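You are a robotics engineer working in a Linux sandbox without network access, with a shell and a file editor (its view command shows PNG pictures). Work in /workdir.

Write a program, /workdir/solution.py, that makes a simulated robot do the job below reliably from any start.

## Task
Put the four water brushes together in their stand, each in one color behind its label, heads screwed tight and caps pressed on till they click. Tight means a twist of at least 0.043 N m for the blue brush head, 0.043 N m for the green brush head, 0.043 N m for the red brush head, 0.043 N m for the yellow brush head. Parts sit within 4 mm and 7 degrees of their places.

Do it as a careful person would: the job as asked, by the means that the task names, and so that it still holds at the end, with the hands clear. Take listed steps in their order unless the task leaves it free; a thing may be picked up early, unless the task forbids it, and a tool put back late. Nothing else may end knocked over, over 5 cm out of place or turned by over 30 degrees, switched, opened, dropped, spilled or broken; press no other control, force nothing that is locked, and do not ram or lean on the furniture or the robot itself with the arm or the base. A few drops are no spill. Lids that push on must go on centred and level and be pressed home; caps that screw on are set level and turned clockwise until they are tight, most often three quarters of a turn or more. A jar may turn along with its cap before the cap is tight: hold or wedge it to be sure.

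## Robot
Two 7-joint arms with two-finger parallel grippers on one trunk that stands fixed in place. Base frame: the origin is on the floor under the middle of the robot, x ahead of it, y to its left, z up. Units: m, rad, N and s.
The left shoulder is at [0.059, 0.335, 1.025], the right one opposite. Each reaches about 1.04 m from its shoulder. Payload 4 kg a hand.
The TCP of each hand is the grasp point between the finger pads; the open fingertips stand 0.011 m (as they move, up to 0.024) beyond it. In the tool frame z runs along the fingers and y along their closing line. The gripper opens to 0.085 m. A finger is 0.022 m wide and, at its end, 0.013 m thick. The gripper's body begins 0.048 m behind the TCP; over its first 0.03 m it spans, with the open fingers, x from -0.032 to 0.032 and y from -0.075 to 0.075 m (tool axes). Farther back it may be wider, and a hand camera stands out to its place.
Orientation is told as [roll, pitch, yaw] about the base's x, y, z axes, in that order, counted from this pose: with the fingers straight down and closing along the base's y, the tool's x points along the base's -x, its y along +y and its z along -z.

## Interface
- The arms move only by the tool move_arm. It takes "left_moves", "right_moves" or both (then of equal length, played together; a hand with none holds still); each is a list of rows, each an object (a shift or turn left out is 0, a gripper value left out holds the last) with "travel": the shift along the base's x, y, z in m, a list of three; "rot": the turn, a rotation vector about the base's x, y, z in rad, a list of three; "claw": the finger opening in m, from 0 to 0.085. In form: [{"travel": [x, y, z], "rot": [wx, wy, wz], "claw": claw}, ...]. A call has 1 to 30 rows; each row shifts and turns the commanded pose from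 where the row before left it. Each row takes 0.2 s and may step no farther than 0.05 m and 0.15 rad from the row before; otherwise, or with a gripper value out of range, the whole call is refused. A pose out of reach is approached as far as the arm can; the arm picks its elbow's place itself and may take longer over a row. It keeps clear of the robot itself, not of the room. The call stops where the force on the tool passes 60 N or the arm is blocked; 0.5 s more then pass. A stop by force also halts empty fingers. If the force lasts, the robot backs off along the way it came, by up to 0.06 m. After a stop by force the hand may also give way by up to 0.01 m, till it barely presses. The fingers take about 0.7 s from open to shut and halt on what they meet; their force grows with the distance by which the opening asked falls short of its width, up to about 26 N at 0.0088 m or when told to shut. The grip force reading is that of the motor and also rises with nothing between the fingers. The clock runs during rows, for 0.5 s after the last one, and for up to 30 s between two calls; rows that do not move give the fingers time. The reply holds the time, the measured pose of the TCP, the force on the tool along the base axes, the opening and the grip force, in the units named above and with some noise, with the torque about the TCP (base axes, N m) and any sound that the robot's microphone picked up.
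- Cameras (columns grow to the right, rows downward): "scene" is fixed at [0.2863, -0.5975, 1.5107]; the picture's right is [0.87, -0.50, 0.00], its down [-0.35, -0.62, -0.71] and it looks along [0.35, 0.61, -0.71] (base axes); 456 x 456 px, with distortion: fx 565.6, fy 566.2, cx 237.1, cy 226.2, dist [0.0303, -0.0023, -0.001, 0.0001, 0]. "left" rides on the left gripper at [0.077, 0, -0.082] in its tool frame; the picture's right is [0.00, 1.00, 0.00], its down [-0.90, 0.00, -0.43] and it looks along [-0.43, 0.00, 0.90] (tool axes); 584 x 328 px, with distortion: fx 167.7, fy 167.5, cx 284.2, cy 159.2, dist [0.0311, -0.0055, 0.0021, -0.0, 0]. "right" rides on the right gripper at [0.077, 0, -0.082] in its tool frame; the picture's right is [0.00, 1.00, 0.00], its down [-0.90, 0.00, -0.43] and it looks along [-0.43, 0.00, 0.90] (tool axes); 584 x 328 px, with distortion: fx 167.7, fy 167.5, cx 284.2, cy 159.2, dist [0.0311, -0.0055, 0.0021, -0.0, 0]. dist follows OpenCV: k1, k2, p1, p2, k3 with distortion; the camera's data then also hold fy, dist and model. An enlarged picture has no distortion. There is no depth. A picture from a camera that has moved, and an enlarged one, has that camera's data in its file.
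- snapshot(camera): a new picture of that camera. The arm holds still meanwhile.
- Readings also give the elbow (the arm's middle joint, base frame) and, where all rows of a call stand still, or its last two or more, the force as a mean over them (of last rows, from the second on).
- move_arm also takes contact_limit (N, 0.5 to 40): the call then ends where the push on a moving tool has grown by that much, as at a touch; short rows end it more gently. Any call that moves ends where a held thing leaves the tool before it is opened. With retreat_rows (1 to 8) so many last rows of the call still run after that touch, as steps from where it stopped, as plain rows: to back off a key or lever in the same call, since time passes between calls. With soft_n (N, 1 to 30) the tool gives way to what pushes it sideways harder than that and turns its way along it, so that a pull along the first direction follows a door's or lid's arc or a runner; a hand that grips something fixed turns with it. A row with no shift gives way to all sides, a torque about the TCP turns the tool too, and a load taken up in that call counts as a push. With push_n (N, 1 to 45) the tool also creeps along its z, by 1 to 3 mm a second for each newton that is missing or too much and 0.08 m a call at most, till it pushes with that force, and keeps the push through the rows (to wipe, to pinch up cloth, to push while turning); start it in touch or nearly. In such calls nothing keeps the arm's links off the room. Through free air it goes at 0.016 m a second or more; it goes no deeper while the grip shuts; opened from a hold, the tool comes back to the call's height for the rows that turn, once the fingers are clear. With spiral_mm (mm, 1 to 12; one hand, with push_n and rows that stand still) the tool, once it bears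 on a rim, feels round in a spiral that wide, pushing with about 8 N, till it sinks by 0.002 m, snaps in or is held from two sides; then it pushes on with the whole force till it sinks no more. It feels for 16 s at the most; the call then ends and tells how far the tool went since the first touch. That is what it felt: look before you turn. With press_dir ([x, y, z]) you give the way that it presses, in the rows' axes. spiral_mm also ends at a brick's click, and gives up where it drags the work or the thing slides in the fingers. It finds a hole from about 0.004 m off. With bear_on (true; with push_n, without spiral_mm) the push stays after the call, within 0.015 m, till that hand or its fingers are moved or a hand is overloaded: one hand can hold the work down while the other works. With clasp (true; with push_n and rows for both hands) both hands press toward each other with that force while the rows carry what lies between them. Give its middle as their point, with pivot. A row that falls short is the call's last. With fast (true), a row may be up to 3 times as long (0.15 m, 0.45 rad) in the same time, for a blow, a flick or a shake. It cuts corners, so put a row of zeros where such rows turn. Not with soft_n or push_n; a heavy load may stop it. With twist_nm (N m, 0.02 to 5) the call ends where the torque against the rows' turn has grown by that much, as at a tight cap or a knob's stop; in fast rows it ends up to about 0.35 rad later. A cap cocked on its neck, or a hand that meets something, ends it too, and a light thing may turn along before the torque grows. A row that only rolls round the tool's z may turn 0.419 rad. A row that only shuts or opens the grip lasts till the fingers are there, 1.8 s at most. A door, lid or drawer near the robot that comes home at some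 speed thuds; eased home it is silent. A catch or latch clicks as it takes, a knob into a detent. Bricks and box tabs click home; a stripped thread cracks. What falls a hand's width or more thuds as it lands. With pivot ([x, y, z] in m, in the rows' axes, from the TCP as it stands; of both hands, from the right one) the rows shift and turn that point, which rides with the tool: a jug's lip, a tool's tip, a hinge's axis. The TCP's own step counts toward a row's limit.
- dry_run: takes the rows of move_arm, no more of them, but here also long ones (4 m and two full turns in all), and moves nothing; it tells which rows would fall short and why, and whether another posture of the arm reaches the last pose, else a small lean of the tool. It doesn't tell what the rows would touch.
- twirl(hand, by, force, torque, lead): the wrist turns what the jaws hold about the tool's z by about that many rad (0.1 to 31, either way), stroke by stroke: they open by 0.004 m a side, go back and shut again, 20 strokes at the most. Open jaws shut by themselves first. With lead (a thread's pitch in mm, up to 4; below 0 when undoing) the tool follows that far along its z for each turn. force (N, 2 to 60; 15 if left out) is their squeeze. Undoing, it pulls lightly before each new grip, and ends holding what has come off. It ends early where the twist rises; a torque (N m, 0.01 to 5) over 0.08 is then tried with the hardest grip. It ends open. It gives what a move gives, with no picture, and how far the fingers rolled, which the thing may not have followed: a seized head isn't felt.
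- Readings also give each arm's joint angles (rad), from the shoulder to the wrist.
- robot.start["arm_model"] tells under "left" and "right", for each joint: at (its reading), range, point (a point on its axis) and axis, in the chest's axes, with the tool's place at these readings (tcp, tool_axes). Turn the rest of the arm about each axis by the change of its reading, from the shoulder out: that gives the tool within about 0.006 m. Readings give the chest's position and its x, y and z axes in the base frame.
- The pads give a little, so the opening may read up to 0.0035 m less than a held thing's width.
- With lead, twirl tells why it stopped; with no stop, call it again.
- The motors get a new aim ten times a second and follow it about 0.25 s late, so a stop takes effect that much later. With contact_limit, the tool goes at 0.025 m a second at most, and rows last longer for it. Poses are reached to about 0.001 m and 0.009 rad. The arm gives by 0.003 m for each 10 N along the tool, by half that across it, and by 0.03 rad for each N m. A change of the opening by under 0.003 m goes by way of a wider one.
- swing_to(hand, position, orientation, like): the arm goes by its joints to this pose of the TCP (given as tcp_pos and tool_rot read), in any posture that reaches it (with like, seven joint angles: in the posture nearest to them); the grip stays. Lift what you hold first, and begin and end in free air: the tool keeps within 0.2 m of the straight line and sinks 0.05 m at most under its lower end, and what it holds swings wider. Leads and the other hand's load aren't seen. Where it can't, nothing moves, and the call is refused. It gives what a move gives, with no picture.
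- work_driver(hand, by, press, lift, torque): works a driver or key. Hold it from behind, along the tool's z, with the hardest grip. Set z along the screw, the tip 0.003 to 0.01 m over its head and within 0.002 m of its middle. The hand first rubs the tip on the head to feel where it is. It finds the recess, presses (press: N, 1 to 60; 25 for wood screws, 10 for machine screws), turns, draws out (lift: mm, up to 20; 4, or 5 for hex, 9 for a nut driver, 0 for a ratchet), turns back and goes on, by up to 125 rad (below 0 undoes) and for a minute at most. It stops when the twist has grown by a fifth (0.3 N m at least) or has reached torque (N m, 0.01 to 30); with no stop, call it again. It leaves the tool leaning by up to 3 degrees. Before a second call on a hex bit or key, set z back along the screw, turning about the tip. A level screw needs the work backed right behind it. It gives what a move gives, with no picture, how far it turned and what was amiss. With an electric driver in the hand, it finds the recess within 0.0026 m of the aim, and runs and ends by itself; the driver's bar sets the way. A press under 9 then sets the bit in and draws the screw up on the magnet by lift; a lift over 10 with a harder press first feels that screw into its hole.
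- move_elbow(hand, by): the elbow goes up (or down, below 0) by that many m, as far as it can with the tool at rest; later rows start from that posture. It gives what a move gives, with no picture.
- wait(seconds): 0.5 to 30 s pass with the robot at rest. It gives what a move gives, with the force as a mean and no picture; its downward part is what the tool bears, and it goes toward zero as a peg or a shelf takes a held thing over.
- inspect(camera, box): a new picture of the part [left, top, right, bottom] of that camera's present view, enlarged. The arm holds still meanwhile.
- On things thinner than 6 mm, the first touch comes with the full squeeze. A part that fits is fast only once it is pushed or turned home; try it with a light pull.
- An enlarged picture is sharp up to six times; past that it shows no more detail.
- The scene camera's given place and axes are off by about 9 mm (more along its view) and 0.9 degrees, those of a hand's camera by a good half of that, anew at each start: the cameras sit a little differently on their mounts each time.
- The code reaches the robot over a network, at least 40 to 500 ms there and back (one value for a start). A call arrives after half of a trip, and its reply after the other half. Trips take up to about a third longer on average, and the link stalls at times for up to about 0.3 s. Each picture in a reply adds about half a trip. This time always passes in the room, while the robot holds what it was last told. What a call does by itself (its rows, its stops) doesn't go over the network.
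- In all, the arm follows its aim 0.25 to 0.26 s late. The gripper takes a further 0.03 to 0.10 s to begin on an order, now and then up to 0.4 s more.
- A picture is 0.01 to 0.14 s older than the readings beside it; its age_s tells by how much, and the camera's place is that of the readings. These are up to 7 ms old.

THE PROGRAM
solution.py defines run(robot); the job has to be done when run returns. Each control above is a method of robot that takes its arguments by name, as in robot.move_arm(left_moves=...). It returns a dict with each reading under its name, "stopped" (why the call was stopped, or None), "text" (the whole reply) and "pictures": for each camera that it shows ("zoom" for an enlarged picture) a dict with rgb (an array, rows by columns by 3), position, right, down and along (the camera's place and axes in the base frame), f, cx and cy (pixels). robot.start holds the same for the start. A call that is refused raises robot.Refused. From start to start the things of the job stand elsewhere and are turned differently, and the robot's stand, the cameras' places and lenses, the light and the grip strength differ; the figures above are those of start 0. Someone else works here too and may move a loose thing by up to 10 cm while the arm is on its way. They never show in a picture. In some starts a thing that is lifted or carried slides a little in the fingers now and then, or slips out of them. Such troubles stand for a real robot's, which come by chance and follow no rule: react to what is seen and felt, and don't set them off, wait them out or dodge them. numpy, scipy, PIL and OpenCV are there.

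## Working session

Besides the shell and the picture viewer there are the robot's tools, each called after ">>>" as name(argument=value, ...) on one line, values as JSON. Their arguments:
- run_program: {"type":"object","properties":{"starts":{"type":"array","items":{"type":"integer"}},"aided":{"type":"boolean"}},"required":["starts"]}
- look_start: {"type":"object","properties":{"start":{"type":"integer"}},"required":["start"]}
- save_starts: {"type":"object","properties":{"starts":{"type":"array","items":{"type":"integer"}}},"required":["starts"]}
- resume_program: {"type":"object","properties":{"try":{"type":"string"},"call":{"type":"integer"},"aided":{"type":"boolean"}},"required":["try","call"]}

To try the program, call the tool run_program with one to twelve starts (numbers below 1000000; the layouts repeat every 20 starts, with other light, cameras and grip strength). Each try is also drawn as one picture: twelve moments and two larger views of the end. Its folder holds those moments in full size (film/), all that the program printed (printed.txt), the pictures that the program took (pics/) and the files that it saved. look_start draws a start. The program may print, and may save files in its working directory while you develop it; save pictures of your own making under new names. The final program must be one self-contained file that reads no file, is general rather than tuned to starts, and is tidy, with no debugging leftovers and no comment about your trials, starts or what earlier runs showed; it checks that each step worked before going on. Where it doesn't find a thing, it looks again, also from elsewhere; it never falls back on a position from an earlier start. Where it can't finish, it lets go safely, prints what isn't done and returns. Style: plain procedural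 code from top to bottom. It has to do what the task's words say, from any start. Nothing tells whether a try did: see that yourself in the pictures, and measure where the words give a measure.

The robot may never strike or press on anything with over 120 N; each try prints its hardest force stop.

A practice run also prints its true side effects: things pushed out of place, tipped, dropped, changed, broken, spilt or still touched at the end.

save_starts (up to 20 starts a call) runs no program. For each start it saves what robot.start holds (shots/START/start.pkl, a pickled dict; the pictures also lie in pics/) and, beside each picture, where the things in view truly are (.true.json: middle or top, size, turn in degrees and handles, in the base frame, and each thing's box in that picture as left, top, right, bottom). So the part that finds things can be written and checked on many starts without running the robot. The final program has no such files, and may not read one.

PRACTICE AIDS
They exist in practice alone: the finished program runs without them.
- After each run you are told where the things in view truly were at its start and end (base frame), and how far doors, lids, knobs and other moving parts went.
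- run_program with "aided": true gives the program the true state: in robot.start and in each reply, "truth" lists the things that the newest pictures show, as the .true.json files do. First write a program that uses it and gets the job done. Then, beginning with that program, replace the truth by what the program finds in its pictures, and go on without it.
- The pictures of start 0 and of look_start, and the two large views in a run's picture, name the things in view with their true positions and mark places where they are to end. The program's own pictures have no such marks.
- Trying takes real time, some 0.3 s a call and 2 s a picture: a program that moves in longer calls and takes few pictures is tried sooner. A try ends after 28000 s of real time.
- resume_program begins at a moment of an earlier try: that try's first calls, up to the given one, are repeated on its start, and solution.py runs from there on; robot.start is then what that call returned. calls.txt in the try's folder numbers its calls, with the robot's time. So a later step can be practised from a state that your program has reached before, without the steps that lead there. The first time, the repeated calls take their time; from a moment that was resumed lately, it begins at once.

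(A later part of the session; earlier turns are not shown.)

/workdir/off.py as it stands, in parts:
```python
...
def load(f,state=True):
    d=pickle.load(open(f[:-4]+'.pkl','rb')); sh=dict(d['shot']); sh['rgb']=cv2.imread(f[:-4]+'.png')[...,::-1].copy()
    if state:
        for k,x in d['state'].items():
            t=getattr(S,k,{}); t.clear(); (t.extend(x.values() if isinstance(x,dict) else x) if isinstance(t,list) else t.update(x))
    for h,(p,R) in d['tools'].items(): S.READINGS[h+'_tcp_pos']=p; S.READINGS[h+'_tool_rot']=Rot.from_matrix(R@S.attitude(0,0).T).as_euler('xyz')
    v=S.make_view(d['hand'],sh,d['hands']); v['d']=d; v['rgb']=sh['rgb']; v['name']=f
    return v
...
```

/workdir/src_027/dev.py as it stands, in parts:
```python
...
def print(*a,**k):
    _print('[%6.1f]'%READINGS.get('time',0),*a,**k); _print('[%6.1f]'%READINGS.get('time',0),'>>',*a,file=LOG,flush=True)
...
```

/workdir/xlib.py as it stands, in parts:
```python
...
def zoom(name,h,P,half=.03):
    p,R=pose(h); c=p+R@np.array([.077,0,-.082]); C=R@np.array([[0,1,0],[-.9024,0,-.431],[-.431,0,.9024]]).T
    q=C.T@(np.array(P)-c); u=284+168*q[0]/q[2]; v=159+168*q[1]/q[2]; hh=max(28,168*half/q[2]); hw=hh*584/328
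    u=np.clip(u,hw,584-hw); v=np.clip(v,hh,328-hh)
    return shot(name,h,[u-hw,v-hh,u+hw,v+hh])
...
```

```bash
cd /workdir; cat runs/029_start195/printed.txt; ls runs/029_start195/pics | wc -l; ls runs/029_start195/pics | head -8; sed -n 1,6p runs/029_start195/calls.txt | cut -c1-220; cat rp.py; cat mont.py
```

```text
red head: it is not to be made out between the fingers
red head: it is not to be made out between the fingers
red head: it is not to be made out between the fingers
red head: it was laid down for a better grip
All four brushes are together.
256
000_left.json
000_left.png
000_right.json
000_right.png
000_scene.json
000_scene.png
019_zoom.json
019_zoom.png
1 1.2 s move_arm
2 2.4 s move_arm
3 3.7 s swing_to
4 5.1 s swing_to
5 6.5 s swing_to
6 7.9 s swing_to
"""views rebuilt from the pictures of a run without dev log"""
import json,cv2,numpy as np,solution as S
from solution import *
def rview(run,n,hand,opening=0.033):
    j=json.load(open(f'runs/{run}/pics/{n:03d}_zoom.json')); j['rgb']=cv2.imread(f'runs/{run}/pics/{n:03d}_zoom.png')[...,::-1].copy()
    axes=Rotation.from_matrix(np.column_stack([j['right'],j['down'],j['along']])).as_matrix()
    R=Rotation.from_matrix(axes@CAMERA_AXES.T).as_matrix(); tool=(np.array(j['position'])-R@CAMERA_PLACE,R)
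    READINGS[hand+'_tcp_pos']=tool[0]; READINGS[hand+'_tool_rot']=Rotation.from_matrix(R@attitude(0,0).T).as_euler('xyz')
    hands=[place(tool,list(itertools.product(*box.T))) for box in hand_boxes(opening)[:7]]
    brushes=[place(socket(c,SEAT[k]),1.05*p) for c in COLOURS for k in KINDS[:STACKED[c]] for _,p in body(k,MOUTH[k]*(k=='barrel'))]
    v=make_view(hand,j,(hands,brushes)); v['tool']=tool; v['rgb']=j['rgb']; return v
def setup(run,stand,yaw,cal):
    SCENE.update(table=0.76,stand=(np.array([*stand,0.8021]),turn(UP,yaw)),slots=dict(zip(COLOURS,SLOTS)))
    STACKED.update(dict.fromkeys(COLOURS,0))
    for h in SIDE: MOUNT[h],LOAD[h]=np.zeros(7),None
    for h,ns in cal.items():
        S.calibration_views=lambda hand:[rview(run,n,hand) for n in ns]
        calibrate(h); print(h,(1000*MOUNT[h]).round(1),SCENE['stand'][0].round(4))
import cv2,sys,numpy as np
out=sys.argv[1]; cols=int(sys.argv[2]); sc=float(sys.argv[3]); fs=sys.argv[4:]
ims=[cv2.resize(cv2.imread(f),None,fx=sc,fy=sc,interpolation=cv2.INTER_CUBIC if sc>1 else cv2.INTER_AREA) for f in fs]
H=max(i.shape[0] for i in ims); W=max(i.shape[1] for i in ims)
rows=(len(ims)+cols-1)//cols
M=np.zeros((H*rows,W*cols,3),np.uint8)
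for k,(i,f) in enumerate(zip(ims,fs)):
    i=i.copy(); cv2.putText(i,'/'.join(f.split('/')[-3:])[-40:],(3,12),0,.4,(255,255,255),1)
    M[k//cols*H:k//cols*H+i.shape[0],k%cols*W:k%cols*W+i.shape[1]]=i
cv2.imwrite(out,M)
```

View /workdir/runs/029_start196/film.png

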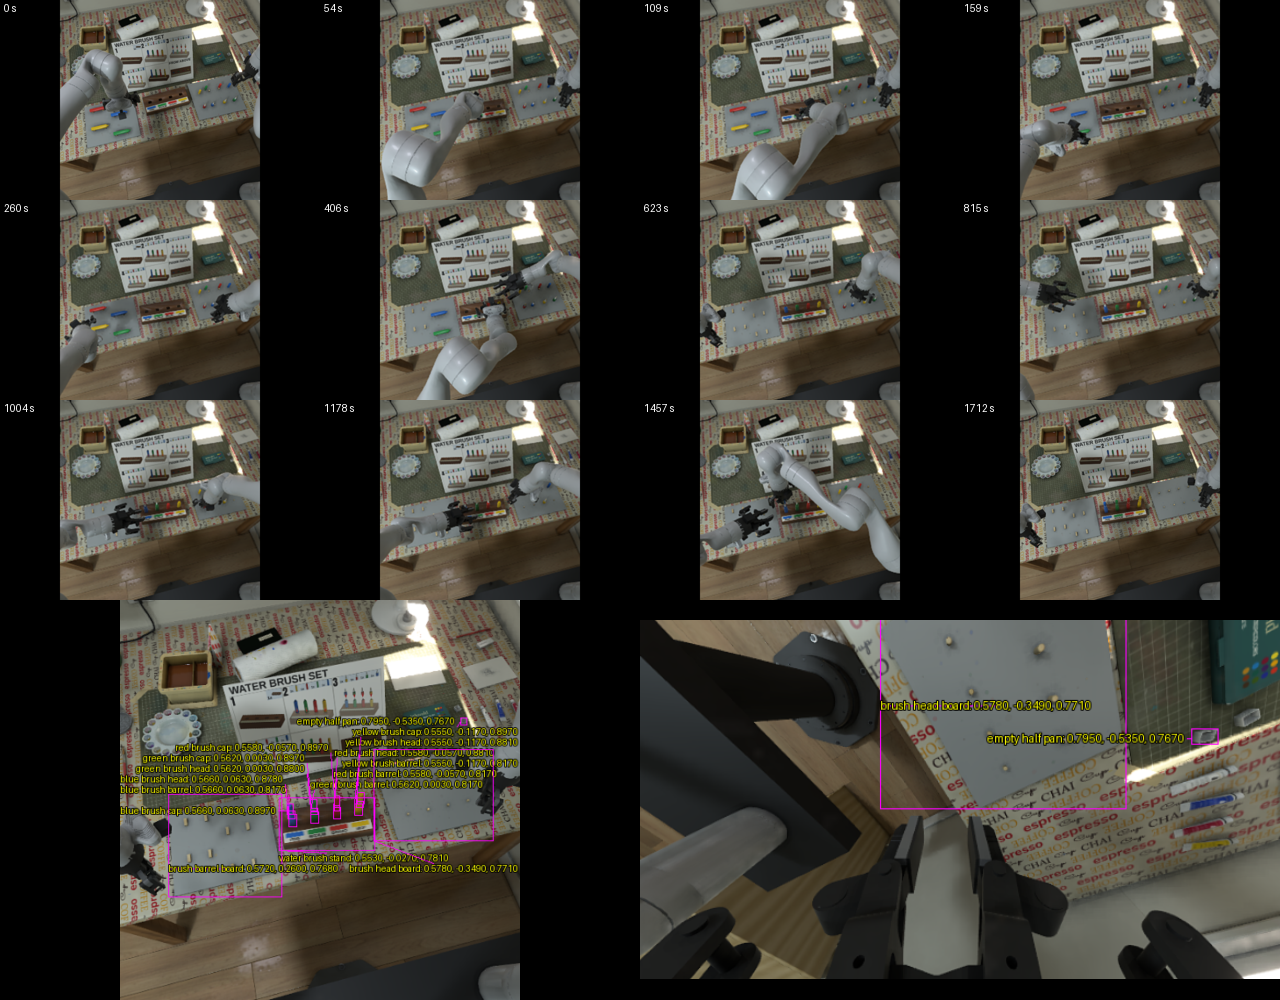

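```bash
cd /workdir; ls runs/029_start195/pics/*.png | sed 's/.*\///; s/_zoom.png//' | tr '\n' ' '; echo; python - <<'EOF'
import glob,json
for f in sorted(glob.glob('/workdir/runs/029_start195/pics/*zoom.json')):
    j=json.load(open(f)); n=int(f.split('/')[-1][:3])
    if 480<n<700: print(n,[round(x,3) for x in j['position']],[round(x,2) for x in j['along']],round(j['f']))
EOF
```

```text
000_left.png 000_right.png 000_scene.png 019 023 027 033 038 042 045 050 055 060 064 068 073 077 080 085 090 097 102 104 110 123 125 132 134 147 154 159 161 168 180 182 192 199 202 204 210 223 225 234 240 245 247 254 271 273 280 290 294 296 302 316 318 409 417 421 423 430 440 442 531 539 542 544 550 561 563 571 578 581 585 592 594 598 611 616 618 623 642 644 699 705 708 710 715 730 732 802 811 815 817 821 834 836 844 849 855 858 861 864 867 869 873 883 885 894 899 903 905 909 922 924 937 941 944 946 950 960 962 972 978 981 984 991 994 
531 [0.462, 0.12, 0.92] [0.7, -0.71, -0.08] 323
539 [0.511, -0.106, 0.959] [0.97, -0.0, -0.25] 397
542 [0.455, -0.208, 0.917] [0.79, -0.46, -0.42] 324
544 [0.455, -0.208, 0.917] [0.79, -0.46, -0.42] 506
550 [0.642, -0.181, 0.936] [-0.41, -0.15, -0.9] 945
561 [0.461, 0.06, 0.92] [0.7, -0.71, -0.08] 321
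563 [0.628, 0.033, 0.988] [0.21, -0.37, -0.9] 974
571 [0.514, -0.009, 0.988] [0.41, -0.0, -0.91] 396
578 [0.449, 0.117, 0.929] [0.96, -0.26, -0.08] 472
581 [0.627, 0.032, 0.989] [0.21, -0.37, -0.9] 974
585 [0.529, 0.037, 0.988] [0.4, -0.11, -0.91] 358
592 [0.478, 0.152, 0.928] [0.96, -0.25, -0.08] 423
594 [0.628, 0.033, 0.988] [0.21, -0.37, -0.9] 974
598 [0.525, 0.029, 0.988] [0.4, -0.1, -0.91] 360
611 [0.516, -0.114, 0.96] [0.97, -0.0, -0.25] 383
616 [0.543, -0.413, 0.918] [0.41, 0.71, -0.57] 289
618 [0.543, -0.413, 0.918] [0.41, 0.71, -0.57] 653
623 [0.67, -0.386, 0.935] [-0.28, 0.33, -0.9] 964
642 [0.552, 0.204, 0.928] [0.26, -0.96, -0.08] 414
644 [0.629, 0.033, 0.988] [0.21, -0.38, -0.9] 974
699 [0.552, 0.204, 0.928] [0.26, -0.96, -0.08] 414
```

```bash
cd /workdir; P=runs/029_start195/pics; python mont.py v/a.png 2 1 $P/550_zoom.png $P/561_zoom.png $P/563_zoom.png $P/578_zoom.png $P/581_zoom.png $P/592_zoom.png $P/642_zoom.png $P/644_zoom.png
```

```text
(no output)
```

View /workdir/v/a.png

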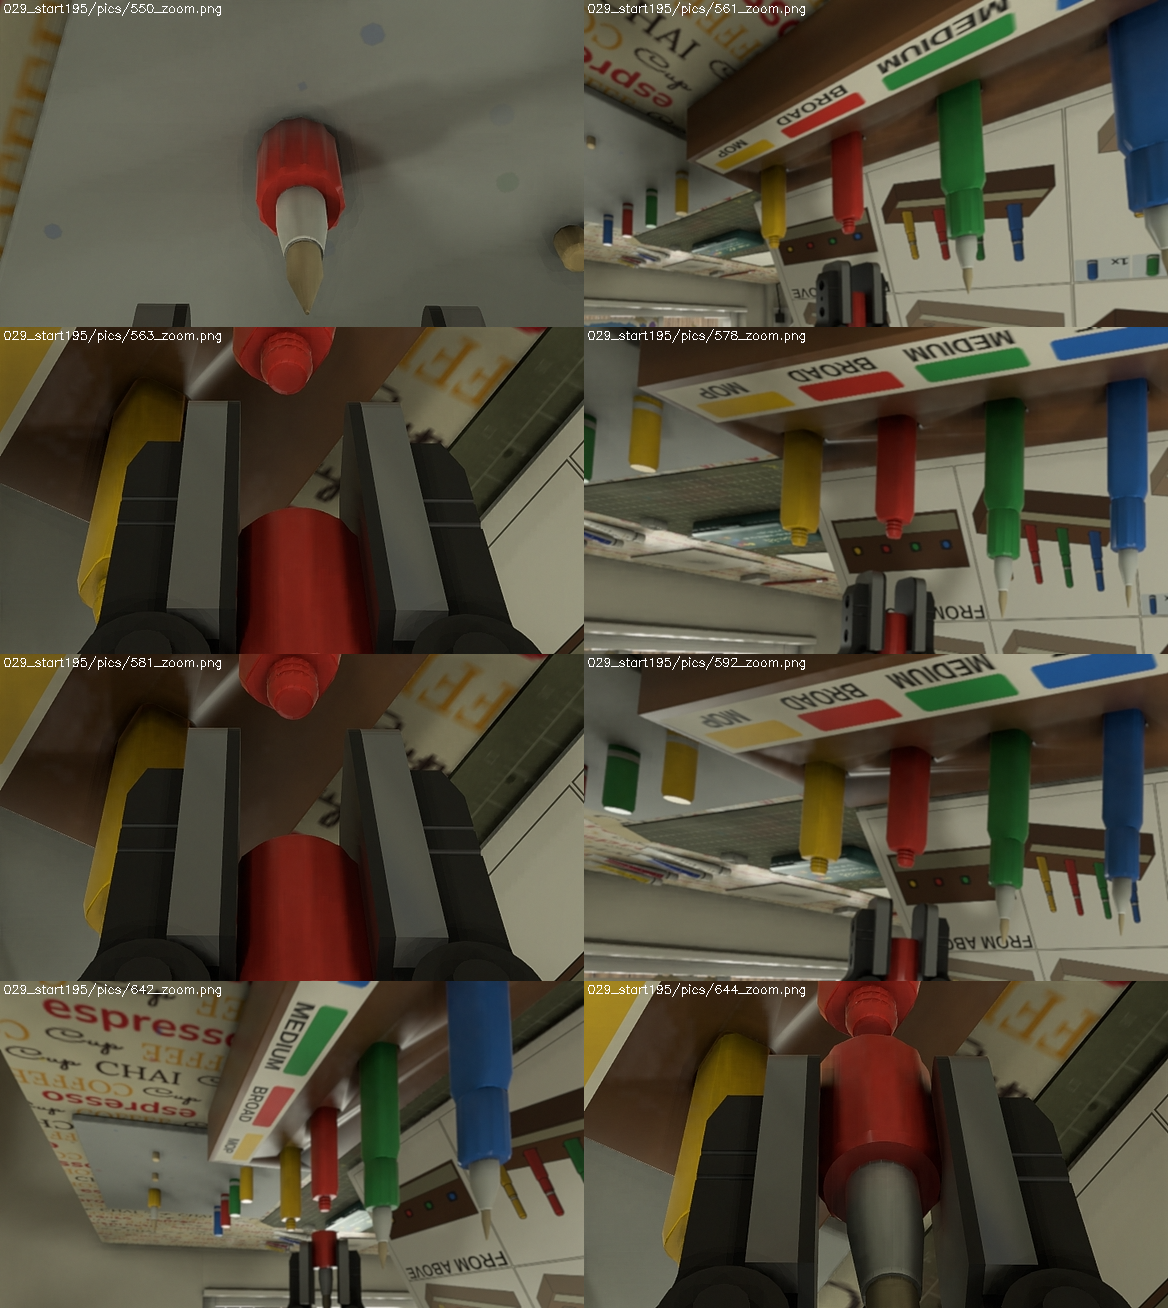

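```bash
cd /workdir; python - <<'EOF'
import glob,cv2,numpy as np
runs=['028_start191']+['029_start%d'%s for s in (170,192,193,194,195,196,197,198,199,200,201,202)]
ims=[]
for r in runs[:1]+runs[2:]:
    f=sorted(glob.glob(f'runs/{r}/pics/*_zoom.png'),key=lambda p:int(p.split('/')[-1].split('_')[0]))[-2]
    im=cv2.imread(f); im=(255*(im/255.)**.75).astype(np.uint8); im=cv2.resize(im,None,fx=.8,fy=.8,interpolation=cv2.INTER_AREA)
    cv2.putText(im,r[4:],(4,16),0,.55,(255,0,255),2); ims.append(im)
cv2.imwrite('v/a.png',np.vstack([np.hstack(ims[k:k+3]) for k in range(0,12,3)]))
EOF
```

```text
(no output)
```

View /workdir/v/a.png

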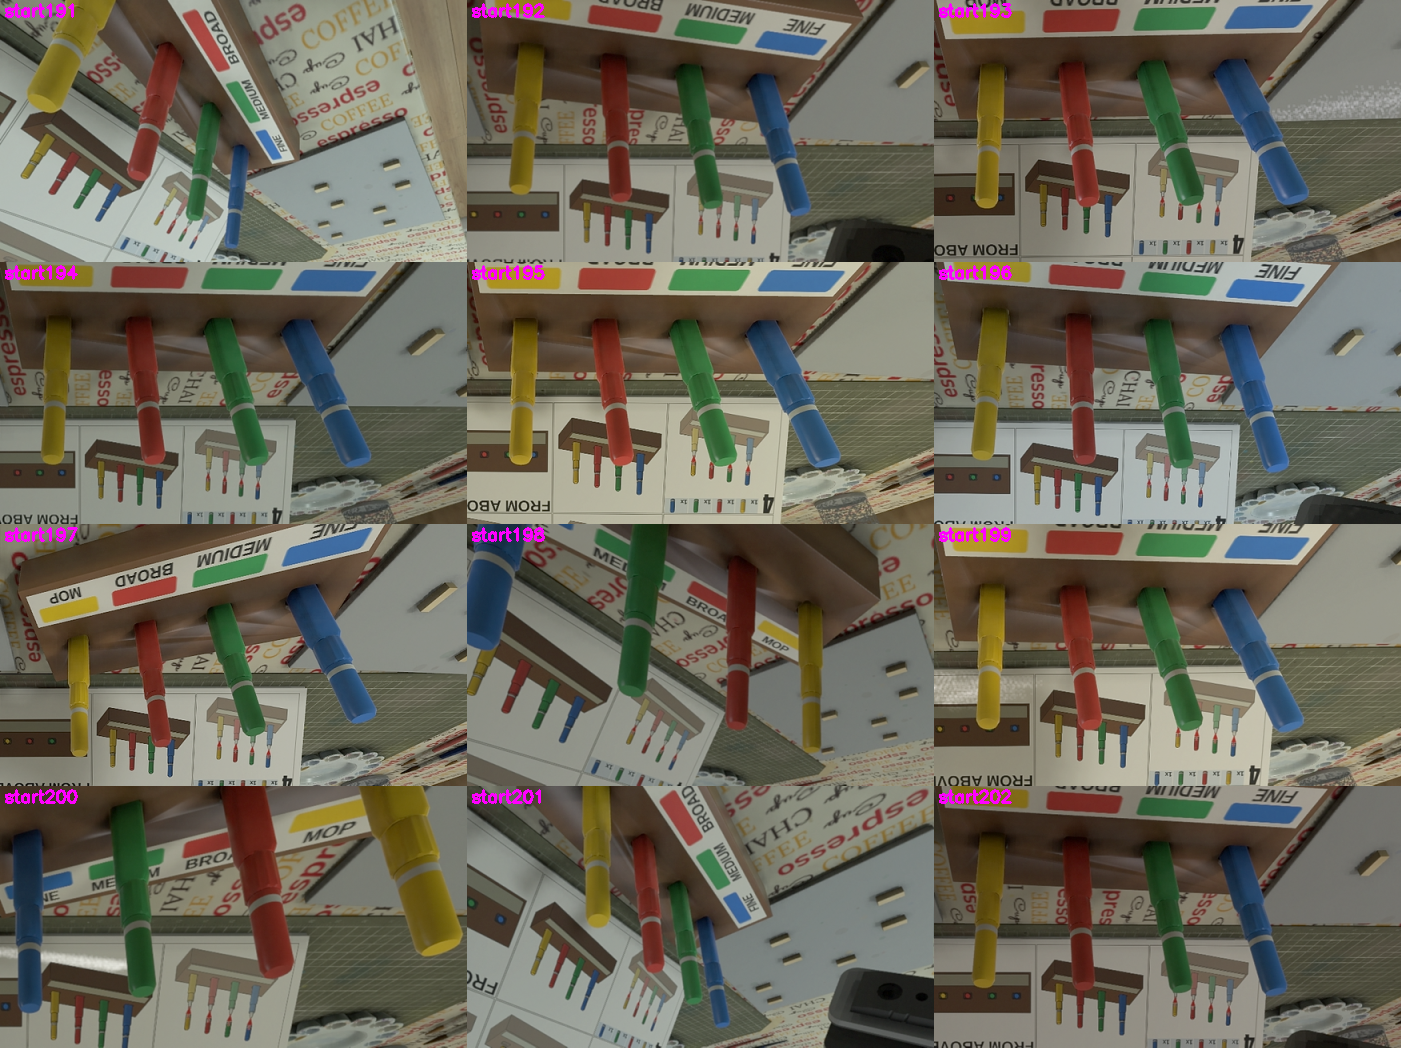

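>>> run_program(starts=[203,204,205,206,207,208,209,210,211,212], aided=false)

```text
start 203: the program ran to its end; ended at 1499 s after 801 calls; force stops 0; side effects: none; picture: runs/030_start203/film.png
truly, at the start (base frame, m): water brush stand middle [0.555, 0.009, 0.781], turned -83.0 degrees; blue brush barrel middle [0.555, 0.251, 0.782], turned 0.0 degrees; green brush barrel middle [0.447, 0.251, 0.782], turned 0.0 degrees; red brush barrel middle [0.609, 0.361, 0.782], turned 0.0 degrees; yellow brush barrel middle [0.501, 0.361, 0.782], turned 0.0 degrees; blue brush head middle [0.478, -0.256, 0.792], turned -96.0 degrees; blue brush cap middle [0.556, -0.385, 0.789], turned -96.0 degrees; green brush head middle [0.466, -0.376, 0.793], turned -96.0 degrees; green brush cap middle [0.568, -0.265, 0.789], turned -96.0 degrees; red brush head middle [0.484, -0.197, 0.795], turned -96.0 degrees; red brush cap middle [0.562, -0.325, 0.789], turned -96.0 degrees; yellow brush head middle [0.472, -0.316, 0.794], turned -96.0 degrees; yellow brush cap middle [0.574, -0.205, 0.789], turned -96.0 degrees; brush head board middle [0.525, -0.291, 0.771], turned -96.0 degrees; brush barrel board middle [0.528, 0.3, 0.768], turned -90.0 degrees; water brush leaflet middle [0.772, 0.0, 0.895], turned -90.0 degrees
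truly, at the end (base frame, m): water brush stand middle [0.555, 0.01, 0.781], turned -83.0 degrees; blue brush barrel middle [0.552, 0.1, 0.817], turned 95.0 degrees; green brush barrel middle [0.56, 0.041, 0.817], turned 96.0 degrees; red brush barrel middle [0.567, -0.019, 0.817], turned 95.0 degrees; yellow brush barrel middle [0.575, -0.078, 0.817], turned 95.0 degrees; blue brush head middle [0.552, 0.1, 0.878], turned 78.0 degrees; blue brush cap middle [0.552, 0.1, 0.897], turned -149.0 degrees; green brush head middle [0.56, 0.041, 0.88], turned 140.0 degrees; green brush cap middle [0.56, 0.041, 0.897], turned -158.0 degrees; red brush head middle [0.567, -0.019, 0.881], turned 91.0 degrees; red brush cap middle [0.567, -0.019, 0.897], turned -159.0 degrees; yellow brush head middle [0.575, -0.078, 0.881], turned -162.0 degrees; yellow brush cap middle [0.575, -0.078, 0.897], turned 72.0 degrees; brush barrel board middle [0.528, 0.3, 0.768], turned -90.0 degrees; brush head board middle [0.525, -0.291, 0.771], turned -96.0 degrees; empty half pan middle [0.745, -0.485, 0.767], turned -108.0 degrees
truly, parts that move: watercolour set lid turns from 0 (shut) to 184 (open) degrees: -0 at the start, -0 to -0 on the way, -0 at the end
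All four brushes are together.

start 204: the program ran to its end; ended at 1480 s after 782 calls; force stops 0; side effects: none; picture: runs/030_start204/film.png
truly, at the start (base frame, m): water brush stand middle [0.567, 0.012, 0.781], turned -86.0 degrees; blue brush barrel middle [0.605, 0.251, 0.782], turned 0.0 degrees; green brush barrel middle [0.497, 0.251, 0.782], turned 0.0 degrees; red brush barrel middle [0.659, 0.361, 0.782], turned 0.0 degrees; yellow brush barrel middle [0.551, 0.361, 0.782], turned 0.0 degrees; blue brush head middle [0.528, -0.27, 0.792], turned -90.0 degrees; blue brush cap middle [0.63, -0.384, 0.789], turned -57.0 degrees; green brush head middle [0.528, -0.39, 0.793], turned -90.0 degrees; green brush cap middle [0.629, -0.258, 0.789], turned -44.0 degrees; red brush head middle [0.528, -0.21, 0.795], turned -90.0 degrees; red brush cap middle [0.618, -0.33, 0.789], turned -90.0 degrees; yellow brush head middle [0.515, -0.334, 0.794], turned 29.0 degrees; yellow brush cap middle [0.618, -0.21, 0.789], turned -90.0 degrees; brush barrel board middle [0.578, 0.3, 0.768], turned -90.0 degrees; water brush leaflet middle [0.822, 0.0, 0.895], turned -90.0 degrees; brush head board middle [0.578, -0.3, 0.771], turned -90.0 degrees
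truly, at the end (base frame, m): water brush stand middle [0.568, 0.012, 0.781], turned -87.0 degrees; blue brush barrel middle [0.57, 0.103, 0.817], turned 91.0 degrees; green brush barrel middle [0.574, 0.042, 0.817], turned 91.0 degrees; red brush barrel middle [0.577, -0.017, 0.817], turned 91.0 degrees; yellow brush barrel middle [0.581, -0.078, 0.817], turned 91.0 degrees; blue brush head middle [0.57, 0.103, 0.878], turned 1.0 degrees; blue brush cap middle [0.57, 0.103, 0.897], turned 67.0 degrees; green brush head middle [0.574, 0.042, 0.88], turned 120.0 degrees; green brush cap middle [0.574, 0.042, 0.897], turned 139.0 degrees; red brush head middle [0.577, -0.017, 0.881], turned 68.0 degrees; red brush cap middle [0.577, -0.017, 0.897], turned -177.0 degrees; yellow brush head middle [0.581, -0.078, 0.881], turned -119.0 degrees; yellow brush cap middle [0.581, -0.078, 0.897], turned 64.0 degrees; brush barrel board middle [0.578, 0.3, 0.768], turned -90.0 degrees; brush head board middle [0.578, -0.299, 0.771], turned -90.0 degrees; empty half pan middle [0.795, -0.485, 0.767], turned -108.0 degrees
truly, parts that move: watercolour set lid turns from 0 (shut) to 184 (open) degrees: -0 at the start, -0 to -0 on the way, -0 at the end
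All four brushes are together.

start 205: the program ran to its end; ended at 1580 s after 881 calls; force stops 0; side effects: none; picture: runs/030_start205/film.png
truly, at the start (base frame, m): water brush stand middle [0.691, -0.005, 0.781], turned -79.0 degrees; blue brush barrel middle [0.699, 0.242, 0.782], turned -1.0 degrees; green brush barrel middle [0.591, 0.243, 0.782], turned -1.0 degrees; red brush barrel middle [0.754, 0.351, 0.782], turned -1.0 degrees; yellow brush barrel middle [0.646, 0.352, 0.782], turned -1.0 degrees; blue brush head middle [0.628, -0.27, 0.792], turned -90.0 degrees; blue brush cap middle [0.732, -0.384, 0.789], turned -47.0 degrees; green brush head middle [0.62, -0.382, 0.793], turned 77.0 degrees; green brush cap middle [0.718, -0.27, 0.789], turned -90.0 degrees; red brush head middle [0.64, -0.201, 0.795], turned -123.0 degrees; red brush cap middle [0.718, -0.33, 0.789], turned -90.0 degrees; yellow brush head middle [0.628, -0.33, 0.794], turned -90.0 degrees; yellow brush cap middle [0.718, -0.21, 0.789], turned -90.0 degrees; brush barrel board middle [0.672, 0.291, 0.768], turned -91.0 degrees; brush head board middle [0.678, -0.3, 0.771], turned -90.0 degrees
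truly, at the end (base frame, m): water brush stand middle [0.69, -0.005, 0.781], turned -79.0 degrees; blue brush barrel middle [0.681, 0.085, 0.817], turned 99.0 degrees; green brush barrel middle [0.693, 0.026, 0.817], turned 100.0 degrees; red brush barrel middle [0.704, -0.033, 0.817], turned 99.0 degrees; yellow brush barrel middle [0.716, -0.091, 0.817], turned 99.0 degrees; blue brush head middle [0.681, 0.085, 0.878], turned -130.0 degrees; blue brush cap middle [0.681, 0.085, 0.897], turned 5.0 degrees; green brush head middle [0.693, 0.026, 0.88], turned 36.0 degrees; green brush cap middle [0.693, 0.026, 0.897], turned -128.0 degrees; red brush head middle [0.704, -0.033, 0.881], turned -51.0 degrees; red brush cap middle [0.704, -0.033, 0.897], turned -148.0 degrees; yellow brush head middle [0.716, -0.091, 0.881], turned 120.0 degrees; yellow brush cap middle [0.716, -0.091, 0.897], turned -69.0 degrees; brush barrel board middle [0.672, 0.291, 0.768], turned -91.0 degrees; brush head board middle [0.678, -0.3, 0.771], turned -90.0 degrees
truly, parts that move: watercolour set lid turns from 0 (shut) to 184 (open) degrees: -0 at the start, -0 to -0 on the way, -0 at the end
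All four brushes are together.

start 206: the program ran to its end; ended at 1344 s after 780 calls; force stops 0; side effects: none; picture: runs/030_start206/film.png
truly, at the start (base frame, m): water brush stand middle [0.581, -0.06, 0.781], turned -91.0 degrees; blue brush barrel middle [0.545, 0.192, 0.782], turned -3.0 degrees; green brush barrel middle [0.437, 0.197, 0.782], turned -3.0 degrees; red brush barrel middle [0.604, 0.299, 0.782], turned -3.0 degrees; yellow brush barrel middle [0.496, 0.304, 0.782], turned -3.0 degrees; blue brush head middle [0.477, -0.324, 0.792], turned -87.0 degrees; blue brush cap middle [0.582, -0.429, 0.789], turned -65.0 degrees; green brush head middle [0.483, -0.444, 0.793], turned -87.0 degrees; green brush cap middle [0.567, -0.319, 0.789], turned -87.0 degrees; red brush head middle [0.48, -0.28, 0.795], turned 86.0 degrees; red brush cap middle [0.57, -0.379, 0.789], turned -87.0 degrees; yellow brush head middle [0.48, -0.384, 0.794], turned -87.0 degrees; yellow brush cap middle [0.564, -0.259, 0.789], turned -87.0 degrees; brush barrel board middle [0.52, 0.242, 0.768], turned -93.0 degrees; brush head board middle [0.529, -0.351, 0.771], turned -87.0 degrees; water brush leaflet middle [0.772, -0.05, 0.895], turned -90.0 degrees
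truly, at the end (base frame, m): water brush stand middle [0.483, -0.07, 0.781], turned -99.0 degrees; blue brush barrel middle [0.504, 0.018, 0.817], turned 79.0 degrees; green brush barrel middle [0.495, -0.042, 0.817], turned 79.0 degrees; red brush barrel middle [0.486, -0.101, 0.817], turned 79.0 degrees; yellow brush barrel middle [0.477, -0.16, 0.817], turned 79.0 degrees; blue brush head middle [0.504, 0.018, 0.878], turned 113.0 degrees; blue brush cap middle [0.504, 0.018, 0.897], turned 106.0 degrees; green brush head middle [0.495, -0.042, 0.88], turned 122.0 degrees; green brush cap middle [0.495, -0.042, 0.897], turned -145.0 degrees; red brush head middle [0.486, -0.101, 0.881], turned 124.0 degrees; red brush cap middle [0.486, -0.101, 0.897], turned 75.0 degrees; yellow brush head middle [0.477, -0.16, 0.881], turned 52.0 degrees; yellow brush cap middle [0.477, -0.16, 0.897], turned 85.0 degrees; brush head board middle [0.528, -0.351, 0.771], turned -87.0 degrees; brush barrel board middle [0.52, 0.242, 0.768], turned -93.0 degrees; watercolour set lid middle [0.784, -0.425, 0.779], turned to -0.0 degrees (shut 0.0, open 184.0)
truly, parts that move: watercolour set lid turns from 0 (shut) to 184 (open) degrees: -0 at the start, -0 to -0 on the way, -0 at the end
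All four brushes are together.

start 207: the program ran to its end; ended at 1517 s after 757 calls; force stops 0; side effects: none; picture: runs/030_start207/film.png
truly, at the start (base frame, m): water brush stand middle [0.466, -0.039, 0.781], turned -94.0 degrees; blue brush barrel middle [0.487, 0.198, 0.782], turned 1.0 degrees; green brush barrel middle [0.379, 0.196, 0.782], turned 1.0 degrees; red brush barrel middle [0.539, 0.309, 0.782], turned 1.0 degrees; yellow brush barrel middle [0.431, 0.307, 0.782], turned 1.0 degrees; blue brush head middle [0.429, -0.332, 0.792], turned -93.0 degrees; blue brush cap middle [0.514, -0.456, 0.789], turned -93.0 degrees; green brush head middle [0.424, -0.452, 0.793], turned -93.0 degrees; green brush cap middle [0.519, -0.336, 0.789], turned -93.0 degrees; red brush head middle [0.436, -0.262, 0.795], turned 91.0 degrees; red brush cap middle [0.516, -0.396, 0.789], turned -93.0 degrees; yellow brush head middle [0.426, -0.392, 0.794], turned -93.0 degrees; yellow brush cap middle [0.522, -0.277, 0.789], turned -93.0 degrees; brush head board middle [0.478, -0.365, 0.771], turned -93.0 degrees; brush barrel board middle [0.459, 0.246, 0.768], turned -89.0 degrees; water brush leaflet middle [0.722, -0.05, 0.895], turned -90.0 degrees
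truly, at the end (base frame, m): water brush stand middle [0.466, -0.039, 0.781], turned -94.0 degrees; blue brush barrel middle [0.479, 0.05, 0.817], turned 84.0 degrees; green brush barrel middle [0.476, -0.01, 0.817], turned 84.0 degrees; red brush barrel middle [0.471, -0.07, 0.817], turned 84.0 degrees; yellow brush barrel middle [0.467, -0.13, 0.817], turned 84.0 degrees; blue brush head middle [0.479, 0.05, 0.878], turned 12.0 degrees; blue brush cap middle [0.479, 0.05, 0.897], turned -165.0 degrees; green brush head middle [0.476, -0.01, 0.88], turned -161.0 degrees; green brush cap middle [0.476, -0.01, 0.897], turned -107.0 degrees; red brush head middle [0.471, -0.07, 0.881], turned 152.0 degrees; red brush cap middle [0.471, -0.07, 0.897], turned -25.0 degrees; yellow brush head middle [0.468, -0.13, 0.881], turned -170.0 degrees; yellow brush cap middle [0.468, -0.13, 0.897], turned 53.0 degrees; brush head board middle [0.477, -0.364, 0.771], turned -93.0 degrees; brush barrel board middle [0.459, 0.246, 0.768], turned -89.0 degrees; watercolour set lid middle [0.734, -0.425, 0.779], turned to -0.0 degrees (shut 0.0, open 184.0)
truly, parts that move: watercolour set lid turns from 0 (shut) to 184 (open) degrees: -0 at the start, -0 to -0 on the way, -0 at the end
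All four brushes are together.

start 208: the program ran to its end; ended at 1881 s after 981 calls; force stops 0; side effects: none; picture: runs/030_start208/film.png
truly, at the start (base frame, m): water brush stand middle [0.674, 0.001, 0.781], turned -92.0 degrees; blue brush barrel middle [0.706, 0.264, 0.782], turned -2.0 degrees; green brush barrel middle [0.598, 0.268, 0.782], turned -2.0 degrees; red brush barrel middle [0.763, 0.373, 0.782], turned -2.0 degrees; yellow brush barrel middle [0.655, 0.376, 0.782], turned -2.0 degrees; blue brush head middle [0.628, -0.27, 0.792], turned -90.0 degrees; blue brush cap middle [0.718, -0.39, 0.789], turned -90.0 degrees; green brush head middle [0.628, -0.39, 0.793], turned -90.0 degrees; green brush cap middle [0.718, -0.27, 0.789], turned -90.0 degrees; red brush head middle [0.628, -0.21, 0.795], turned -90.0 degrees; red brush cap middle [0.718, -0.33, 0.789], turned -90.0 degrees; yellow brush head middle [0.628, -0.33, 0.794], turned -90.0 degrees; yellow brush cap middle [0.718, -0.21, 0.789], turned -90.0 degrees; brush head board middle [0.678, -0.3, 0.771], turned -90.0 degrees
truly, at the end (base frame, m): water brush stand middle [0.674, 0.002, 0.781], turned -92.0 degrees; blue brush barrel middle [0.686, 0.092, 0.817], turned 86.0 degrees; green brush barrel middle [0.683, 0.032, 0.817], turned 86.0 degrees; red brush barrel middle [0.682, -0.028, 0.817], turned 86.0 degrees; yellow brush barrel middle [0.679, -0.089, 0.817], turned 86.0 degrees; blue brush head middle [0.686, 0.092, 0.878], turned -13.0 degrees; blue brush cap middle [0.686, 0.092, 0.897], turned 49.0 degrees; green brush head middle [0.683, 0.032, 0.88], turned -113.0 degrees; green brush cap middle [0.683, 0.032, 0.897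], turned 20.0 degrees; red brush head middle [0.682, -0.028, 0.881], turned -4.0 degrees; red brush cap middle [0.682, -0.028, 0.897], turned -42.0 degrees; yellow brush head middle [0.679, -0.089, 0.881], turned 146.0 degrees; yellow brush cap middle [0.679, -0.089, 0.897], turned 78.0 degrees; brush barrel board middle [0.68, 0.314, 0.768], turned -92.0 degrees; brush head board middle [0.677, -0.3, 0.771], turned -90.0 degrees
truly, parts that move: watercolour set lid turns from 0 (shut) to 184 (open) degrees: -0 at the start, -0 to -0 on the way, -0 at the end
yellow barrel: it left the fingers
yellow barrel: it left the fingers
blue barrel: it left the fingers
blue head: it left the fingers
blue head: it needs another grip to be turned
All four brushes are together.

start 209: the program ran to its end; ended at 952 s after 580 calls; force stops 0; side effects: brushes head green is still touched; picture: runs/030_start209/film.png
truly, at the start (base frame, m): water brush stand middle [0.534, 0.044, 0.781], turned -76.0 degrees; blue brush barrel middle [0.54, 0.297, 0.782], turned -5.0 degrees; green brush barrel middle [0.433, 0.306, 0.782], turned -5.0 degrees; red brush barrel middle [0.604, 0.401, 0.782], turned -5.0 degrees; yellow brush barrel middle [0.497, 0.411, 0.782], turned -5.0 degrees; blue brush head middle [0.478, -0.22, 0.792], turned -90.0 degrees; blue brush cap middle [0.568, -0.34, 0.789], turned -90.0 degrees; green brush head middle [0.478, -0.34, 0.793], turned -90.0 degrees; green brush cap middle [0.568, -0.22, 0.789], turned -90.0 degrees; red brush head middle [0.461, -0.173, 0.795], turned 56.0 degrees; red brush cap middle [0.568, -0.28, 0.789], turned -90.0 degrees; yellow brush head middle [0.478, -0.28, 0.794], turned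 -90.0 degrees; yellow brush cap middle [0.572, -0.174, 0.789], turned 6.0 degrees; brush barrel board middle [0.518, 0.348, 0.768], turned -95.0 degrees; brush head board middle [0.528, -0.25, 0.771], turned -90.0 degrees; water brush leaflet middle [0.772, 0.05, 0.895], turned -90.0 degrees
truly, at the end (base frame, m): water brush stand middle [0.535, 0.044, 0.781], turned -76.0 degrees; blue brush barrel middle [0.522, 0.133, 0.817], turned 101.0 degrees; green brush barrel middle [0.536, 0.075, 0.817], turned 104.0 degrees; red brush barrel middle [0.55, 0.016, 0.817], turned 104.0 degrees; yellow brush barrel middle [0.565, -0.041, 0.817], turned 104.0 degrees; blue brush head middle [0.522, 0.133, 0.878], turned 77.0 degrees; blue brush cap middle [0.567, -0.341, 0.789], turned -90.0 degrees; green brush head middle [0.492, -0.155, 0.914], turned -49.0 degrees; green brush cap middle [0.567, -0.221, 0.789], turned -90.0 degrees; red brush head middle [0.461, -0.173, 0.795], turned 56.0 degrees; red brush cap middle [0.567, -0.28, 0.789], turned -90.0 degrees; yellow brush head middle [0.477, -0.28, 0.794], turned -90.0 degrees; yellow brush cap middle [0.572, -0.175, 0.789], turned 6.0 degrees; brush head board middle [0.527, -0.25, 0.771], turned -90.0 degrees; brush barrel board middle [0.518, 0.348, 0.768], turned -95.0 degrees; water brush leaflet middle [0.772, 0.05, 0.895], turned -90.0 degrees
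truly, parts that move: watercolour set lid turns from 0 (shut) to 184 (open) degrees: -0 at the start, -0 to -0 on the way, -0 at the end
green head: it left the fingers
green head: the right hand finds no way to the stand
green head: the right hand finds no way to the stand
green head: the right hand finds no way to the stand
green head: the right hand finds no place to put it down
green head: the right hand finds no place to put it down
green head: the right hand finds no place to put it down
green head: the right hand finds no place to put it down
green head: the right hand finds no place to put it down
green head: the right hand finds no place to put it down
Stopping: the right hand finds no place to put it down
The right hand stays where it is: the right hand finds no place to put it down
Not done: green head, red head, yellow head, blue cap, green cap, red cap, yellow cap

start 210: the program ran to its end; ended at 1455 s after 779 calls; force stops 0; side effects: none; picture: runs/030_start210/film.png
truly, at the start (base frame, m): water brush stand middle [0.594, -0.013, 0.781], turned -88.0 degrees; blue brush barrel middle [0.603, 0.246, 0.782], turned 3.0 degrees; green brush barrel middle [0.495, 0.24, 0.782], turned 3.0 degrees; red brush barrel middle [0.651, 0.359, 0.782], turned 3.0 degrees; yellow brush barrel middle [0.544, 0.353, 0.782], turned 3.0 degrees; blue brush head middle [0.528, -0.27, 0.792], turned -90.0 degrees; blue brush cap middle [0.633, -0.381, 0.789], turned -96.0 degrees; green brush head middle [0.528, -0.39, 0.793], turned -90.0 degrees; green brush cap middle [0.618, -0.27, 0.789], turned -90.0 degrees; red brush head middle [0.528, -0.21, 0.795], turned -90.0 degrees; red brush cap middle [0.617, -0.344, 0.789],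 turned -130.0 degrees; yellow brush head middle [0.528, -0.33, 0.794], turned -90.0 degrees; yellow brush cap middle [0.618, -0.21, 0.789], turned -90.0 degrees; brush head board middle [0.578, -0.3, 0.771], turned -90.0 degrees; brush barrel board middle [0.574, 0.293, 0.768], turned -87.0 degrees
truly, at the end (base frame, m): water brush stand middle [0.594, -0.013, 0.781], turned -88.0 degrees; blue brush barrel middle [0.599, 0.077, 0.817], turned 89.0 degrees; green brush barrel middle [0.601, 0.017, 0.817], turned 90.0 degrees; red brush barrel middle [0.603, -0.043, 0.817], turned 90.0 degrees; yellow brush barrel middle [0.605, -0.103, 0.817], turned 90.0 degrees; blue brush head middle [0.6, 0.077, 0.878], turned 80.0 degrees; blue brush cap middle [0.6, 0.077, 0.897], turned 25.0 degrees; green brush head middle [0.601, 0.017, 0.88], turned 120.0 degrees; green brush cap middle [0.601, 0.017, 0.897], turned 92.0 degrees; red brush head middle [0.603, -0.043, 0.881], turned 92.0 degrees; red brush cap middle [0.603, -0.043, 0.897], turned 131.0 degrees; yellow brush head middle [0.605, -0.103, 0.881], turned -154.0 degrees; yellow brush cap middle [0.605, -0.103, 0.897], turned 71.0 degrees; brush barrel board middle [0.574, 0.293, 0.768], turned -87.0 degrees; brush head board middle [0.578, -0.3, 0.771], turned -90.0 degrees; empty half pan middle [0.795, -0.485, 0.767], turned -108.0 degrees
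truly, parts that move: watercolour set lid turns from 0 (shut) to 184 (open) degrees: -0 at the start, -0 to -0 on the way, -0 at the end
All four brushes are together.

start 211: the program ran to its end; ended at 1462 s after 871 calls; force stops 0; side effects: none; picture: runs/030_start211/film.png
truly, at the start (base frame, m): water brush stand middle [0.683, -0.002, 0.781], turned -103.0 degrees; blue brush barrel middle [0.688, 0.258, 0.782], turned 0.0 degrees; green brush barrel middle [0.58, 0.257, 0.782], turned 0.0 degrees; red brush barrel middle [0.741, 0.368, 0.782], turned 0.0 degrees; yellow brush barrel middle [0.633, 0.367, 0.782], turned 0.0 degrees; blue brush head middle [0.628, -0.27, 0.792], turned -90.0 degrees; blue brush cap middle [0.718, -0.39, 0.789], turned -90.0 degrees; green brush head middle [0.628, -0.39, 0.793], turned -90.0 degrees; green brush cap middle [0.677, -0.251, 0.775], turned 65.0 degrees; red brush head middle [0.61, -0.212, 0.795], turned -21.0 degrees; red brush cap middle [0.718, -0.33, 0.789], turned -90.0 degrees; yellow brush head middle [0.628, -0.33, 0.794], turned -90.0 degrees; yellow brush cap middle [0.715, -0.229, 0.789], turned -73.0 degrees; brush barrel board middle [0.661, 0.306, 0.768], turned -90.0 degrees; brush head board middle [0.678, -0.3, 0.771], turned -90.0 degrees
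truly, at the end (base frame, m): water brush stand middle [0.683, -0.002, 0.781], turned -104.0 degrees; blue brush barrel middle [0.712, 0.084, 0.817], turned 74.0 degrees; green brush barrel middle [0.698, 0.026, 0.817], turned 74.0 degrees; red brush barrel middle [0.684, -0.032, 0.817], turned 74.0 degrees; yellow brush barrel middle [0.669, -0.091, 0.817], turned 74.0 degrees; blue brush head middle [0.712, 0.084, 0.878], turned -134.0 degrees; blue brush cap middle [0.712, 0.084, 0.897], turned -14.0 degrees; green brush head middle [0.698, 0.026, 0.88], turned -125.0 degrees; green brush cap middle [0.698, 0.026, 0.897], turned 32.0 degrees; red brush head middle [0.684, -0.032, 0.881], turned -75.0 degrees; red brush cap middle [0.684, -0.032, 0.897], turned -12.0 degrees; yellow brush head middle [0.669, -0.091, 0.881], turned -169.0 degrees; yellow brush cap middle [0.669, -0.091, 0.897], turned 84.0 degrees; brush barrel board middle [0.661, 0.306, 0.768], turned -90.0 degrees; brush head board middle [0.678, -0.3, 0.771], turned -90.0 degrees
truly, parts that move: watercolour set lid turns from 0 (shut) to 184 (open) degrees: -0 at the start, -0 to -0 on the way, -0 at the end
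red barrel: it left the fingers
All four brushes are together.

start 212: the program ran to its end; ended at 1372 s after 779 calls; force stops 0; side effects: none; picture: runs/030_start212/film.png
truly, at the start (base frame, m): water brush stand middle [0.56, -0.045, 0.781], turned -98.0 degrees; blue brush barrel middle [0.6, 0.214, 0.782], turned -3.0 degrees; green brush barrel middle [0.492, 0.22, 0.782], turned -3.0 degrees; red brush barrel middle [0.66, 0.321, 0.782], turned -3.0 degrees; yellow brush barrel middle [0.552, 0.327, 0.782], turned -3.0 degrees; blue brush head middle [0.538, -0.32, 0.792], turned 148.0 degrees; blue brush cap middle [0.613, -0.434, 0.789], turned -89.0 degrees; green brush head middle [0.523, -0.436, 0.793], turned -89.0 degrees; green brush cap middle [0.611, -0.314, 0.789], turned -89.0 degrees; red brush head middle [0.519, -0.256, 0.795], turned -89.0 degrees; red brush cap middle [0.612, -0.374, 0.789], turned -89.0 degrees; yellow brush head middle [0.522, -0.376, 0.794], turned -89.0 degrees; yellow brush cap middle [0.626, -0.247, 0.789], turned -143.0 degrees; brush head board middle [0.571, -0.345, 0.771], turned -89.0 degrees; brush barrel board middle [0.576, 0.264, 0.768], turned -93.0 degrees; watercolour set lid middle [0.835, -0.425, 0.779], turned to -0.0 degrees (shut 0.0, open 184.0)
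truly, at the end (base frame, m): water brush stand middle [0.56, -0.045, 0.781], turned -98.0 degrees; blue brush barrel middle [0.581, 0.043, 0.817], turned 80.0 degrees; green brush barrel middle [0.572, -0.017, 0.817], turned 80.0 degrees; red brush barrel middle [0.564, -0.076, 0.817], turned 80.0 degrees; yellow brush barrel middle [0.556, -0.136, 0.817], turned 80.0 degrees; blue brush head middle [0.581, 0.043, 0.878], turned -33.0 degrees; blue brush cap middle [0.581, 0.043, 0.897], turned 93.0 degrees; green brush head middle [0.572, -0.017, 0.88], turned 131.0 degrees; green brush cap middle [0.572, -0.017, 0.897], turned -165.0 degrees; red brush head middle [0.564, -0.076, 0.881], turned 92.0 degrees; red brush cap middle [0.564, -0.076, 0.897], turned -164.0 degrees; yellow brush head middle [0.556, -0.136, 0.881], turned 51.0 degrees; yellow brush cap middle [0.556, -0.136, 0.897], turned 7.0 degrees; brush head board middle [0.572, -0.345, 0.771], turned -89.0 degrees; brush barrel board middle [0.576, 0.264, 0.768], turned -93.0 degrees; empty half pan middle [0.795, -0.535, 0.767], turned -108.0 degrees
truly, parts that move: watercolour set lid turns from 0 (shut) to 184 (open) degrees: -0 at the start, -0 to -0 on the way, -0 at the end
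All four brushes are together.
```

```bash
cd /workdir; ls runs/030_start209/pics/*.png | sed 's/.*\///; s/_zoom.png//' | tr '\n' ' '; echo; awk 'NR>=395' runs/030_start209/calls.txt | awk '{printf "%s:%s:%s ", $1,$2,substr($4,1,4)}'; echo; python - <<'EOF'
import glob,json
for f in sorted(glob.glob('/workdir/runs/030_start209/pics/*zoom.json')):
    j=json.load(open(f)); n=int(f.split('/')[-1][:3])
    if 400<n: print(n,[round(x,3) for x in j['position']],[round(x,2) for x in j['along']],round(j['f']))
EOF
```

```text
000_left.png 000_right.png 000_scene.png 017 021 026 032 037 041 044 049 055 060 065 071 076 079 083 087 094 098 101 108 123 125 136 141 145 147 153 167 169 182 188 192 194 200 215 217 229 236 239 241 248 262 264 278 289 292 294 300 314 316 371 378 381 383 390 405 411 413 419 432 440 449 472 495 519 542 566 
395:795.5:wait 396:795.8:insp 397:797.6:swin 398:800.1:swin 399:802.4:swin 400:803.8:swin 401:805.2:swin 402:806.6:swin 403:807.9:swin 404:809.2:swin 405:810.6:swin 406:812.3:swin 407:813.9:swin 408:815.1:wait 409:815.4:insp 410:817.2:swin 411:819.6:swin 412:822.0:swin 413:823.2:swin 414:824.7:swin 415:826.0:swin 416:827.3:swin 417:828.6:swin 418:830.0:swin 419:831.5:swin 420:833.4:swin 421:834.6:wait 422:834.9:insp 423:836.7:swin 424:839.1:swin 425:841.5:swin 426:842.8:swin 427:844.2:swin 428:845.6:swin 429:847.0:swin 430:848.4:swin 431:849.6:swin 432:851.2:swin 433:853.4:swin 434:854.6:wait 435:854.9:insp 436:856.6:swin 437:859.1:swin 438:861.4:swin 439:862.9:swin 440:864.3:swin 441:865.7:swin 442:866.9:swin 443:868.3:swin 444:869.6:swin 445:871.2:swin 446:872.9:swin 447:874.2:wait 448:874.4:insp 449:876.2:swin 450:878.6:swin 451:881.0:swin 452:882.3:swin 453:883.7:swin 454:885.1:swin 455:886.4:swin 456:887.8:swin 457:889.1:swin 458:890.7:swin 459:892.5:swin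 460:893.8:wait 461:894.0:insp 462:895.8:swin 463:898.3:swin 464:900.7:swin 465:902.0:swin 466:903.5:swin 467:904.9:swin 468:906.3:swin 469:907.6:swin 470:908.9:swin 471:910.5:swin 472:912.4:swin 473:914.9:swin 474:917.2:swin 475:918.7:swin 476:920.1:swin 477:921.5:swin 478:922.8:swin 479:924.2:swin 480:925.5:swin 481:927.1:swin 482:930.4:swin 483:933.4:swin 484:934.8:swin 485:937.4:swin 486:939.0:swin 487:940.7:swin 488:941.9:swin 489:943.4:swin 490:944.8:swin 491:946.1:swin 492:947.5:swin 493:948.9:swin 494:950.2:swin 495:951.7:swin 
405 [0.405, -0.034, 0.959] [0.94, 0.25, -0.25] 421
411 [0.437, -0.175, 0.896] [0.22, 0.8, -0.57] 287
413 [0.437, -0.175, 0.896] [0.22, 0.8, -0.57] 506
419 [0.397, -0.222, 0.873] [0.71, 0.51, -0.49] 927
432 [0.407, 0.238, 0.977] [0.0, -0.91, -0.41] 366
440 [0.369, 0.114, 0.96] [0.94, 0.25, -0.25] 404
449 [0.368, 0.105, 0.959] [0.97, 0.0, -0.25] 389
472 [0.366, 0.076, 0.959] [0.97, 0.0, -0.25] 396
495 [0.37, 0.114, 0.959] [0.93, 0.25, -0.25] 404
519 [0.368, 0.104, 0.959] [0.97, 0.0, -0.25] 386
542 [0.365, 0.076, 0.959] [0.97, 0.0, -0.25] 394
566 [0.369, 0.114, 0.96] [0.94, 0.25, -0.25] 406
```

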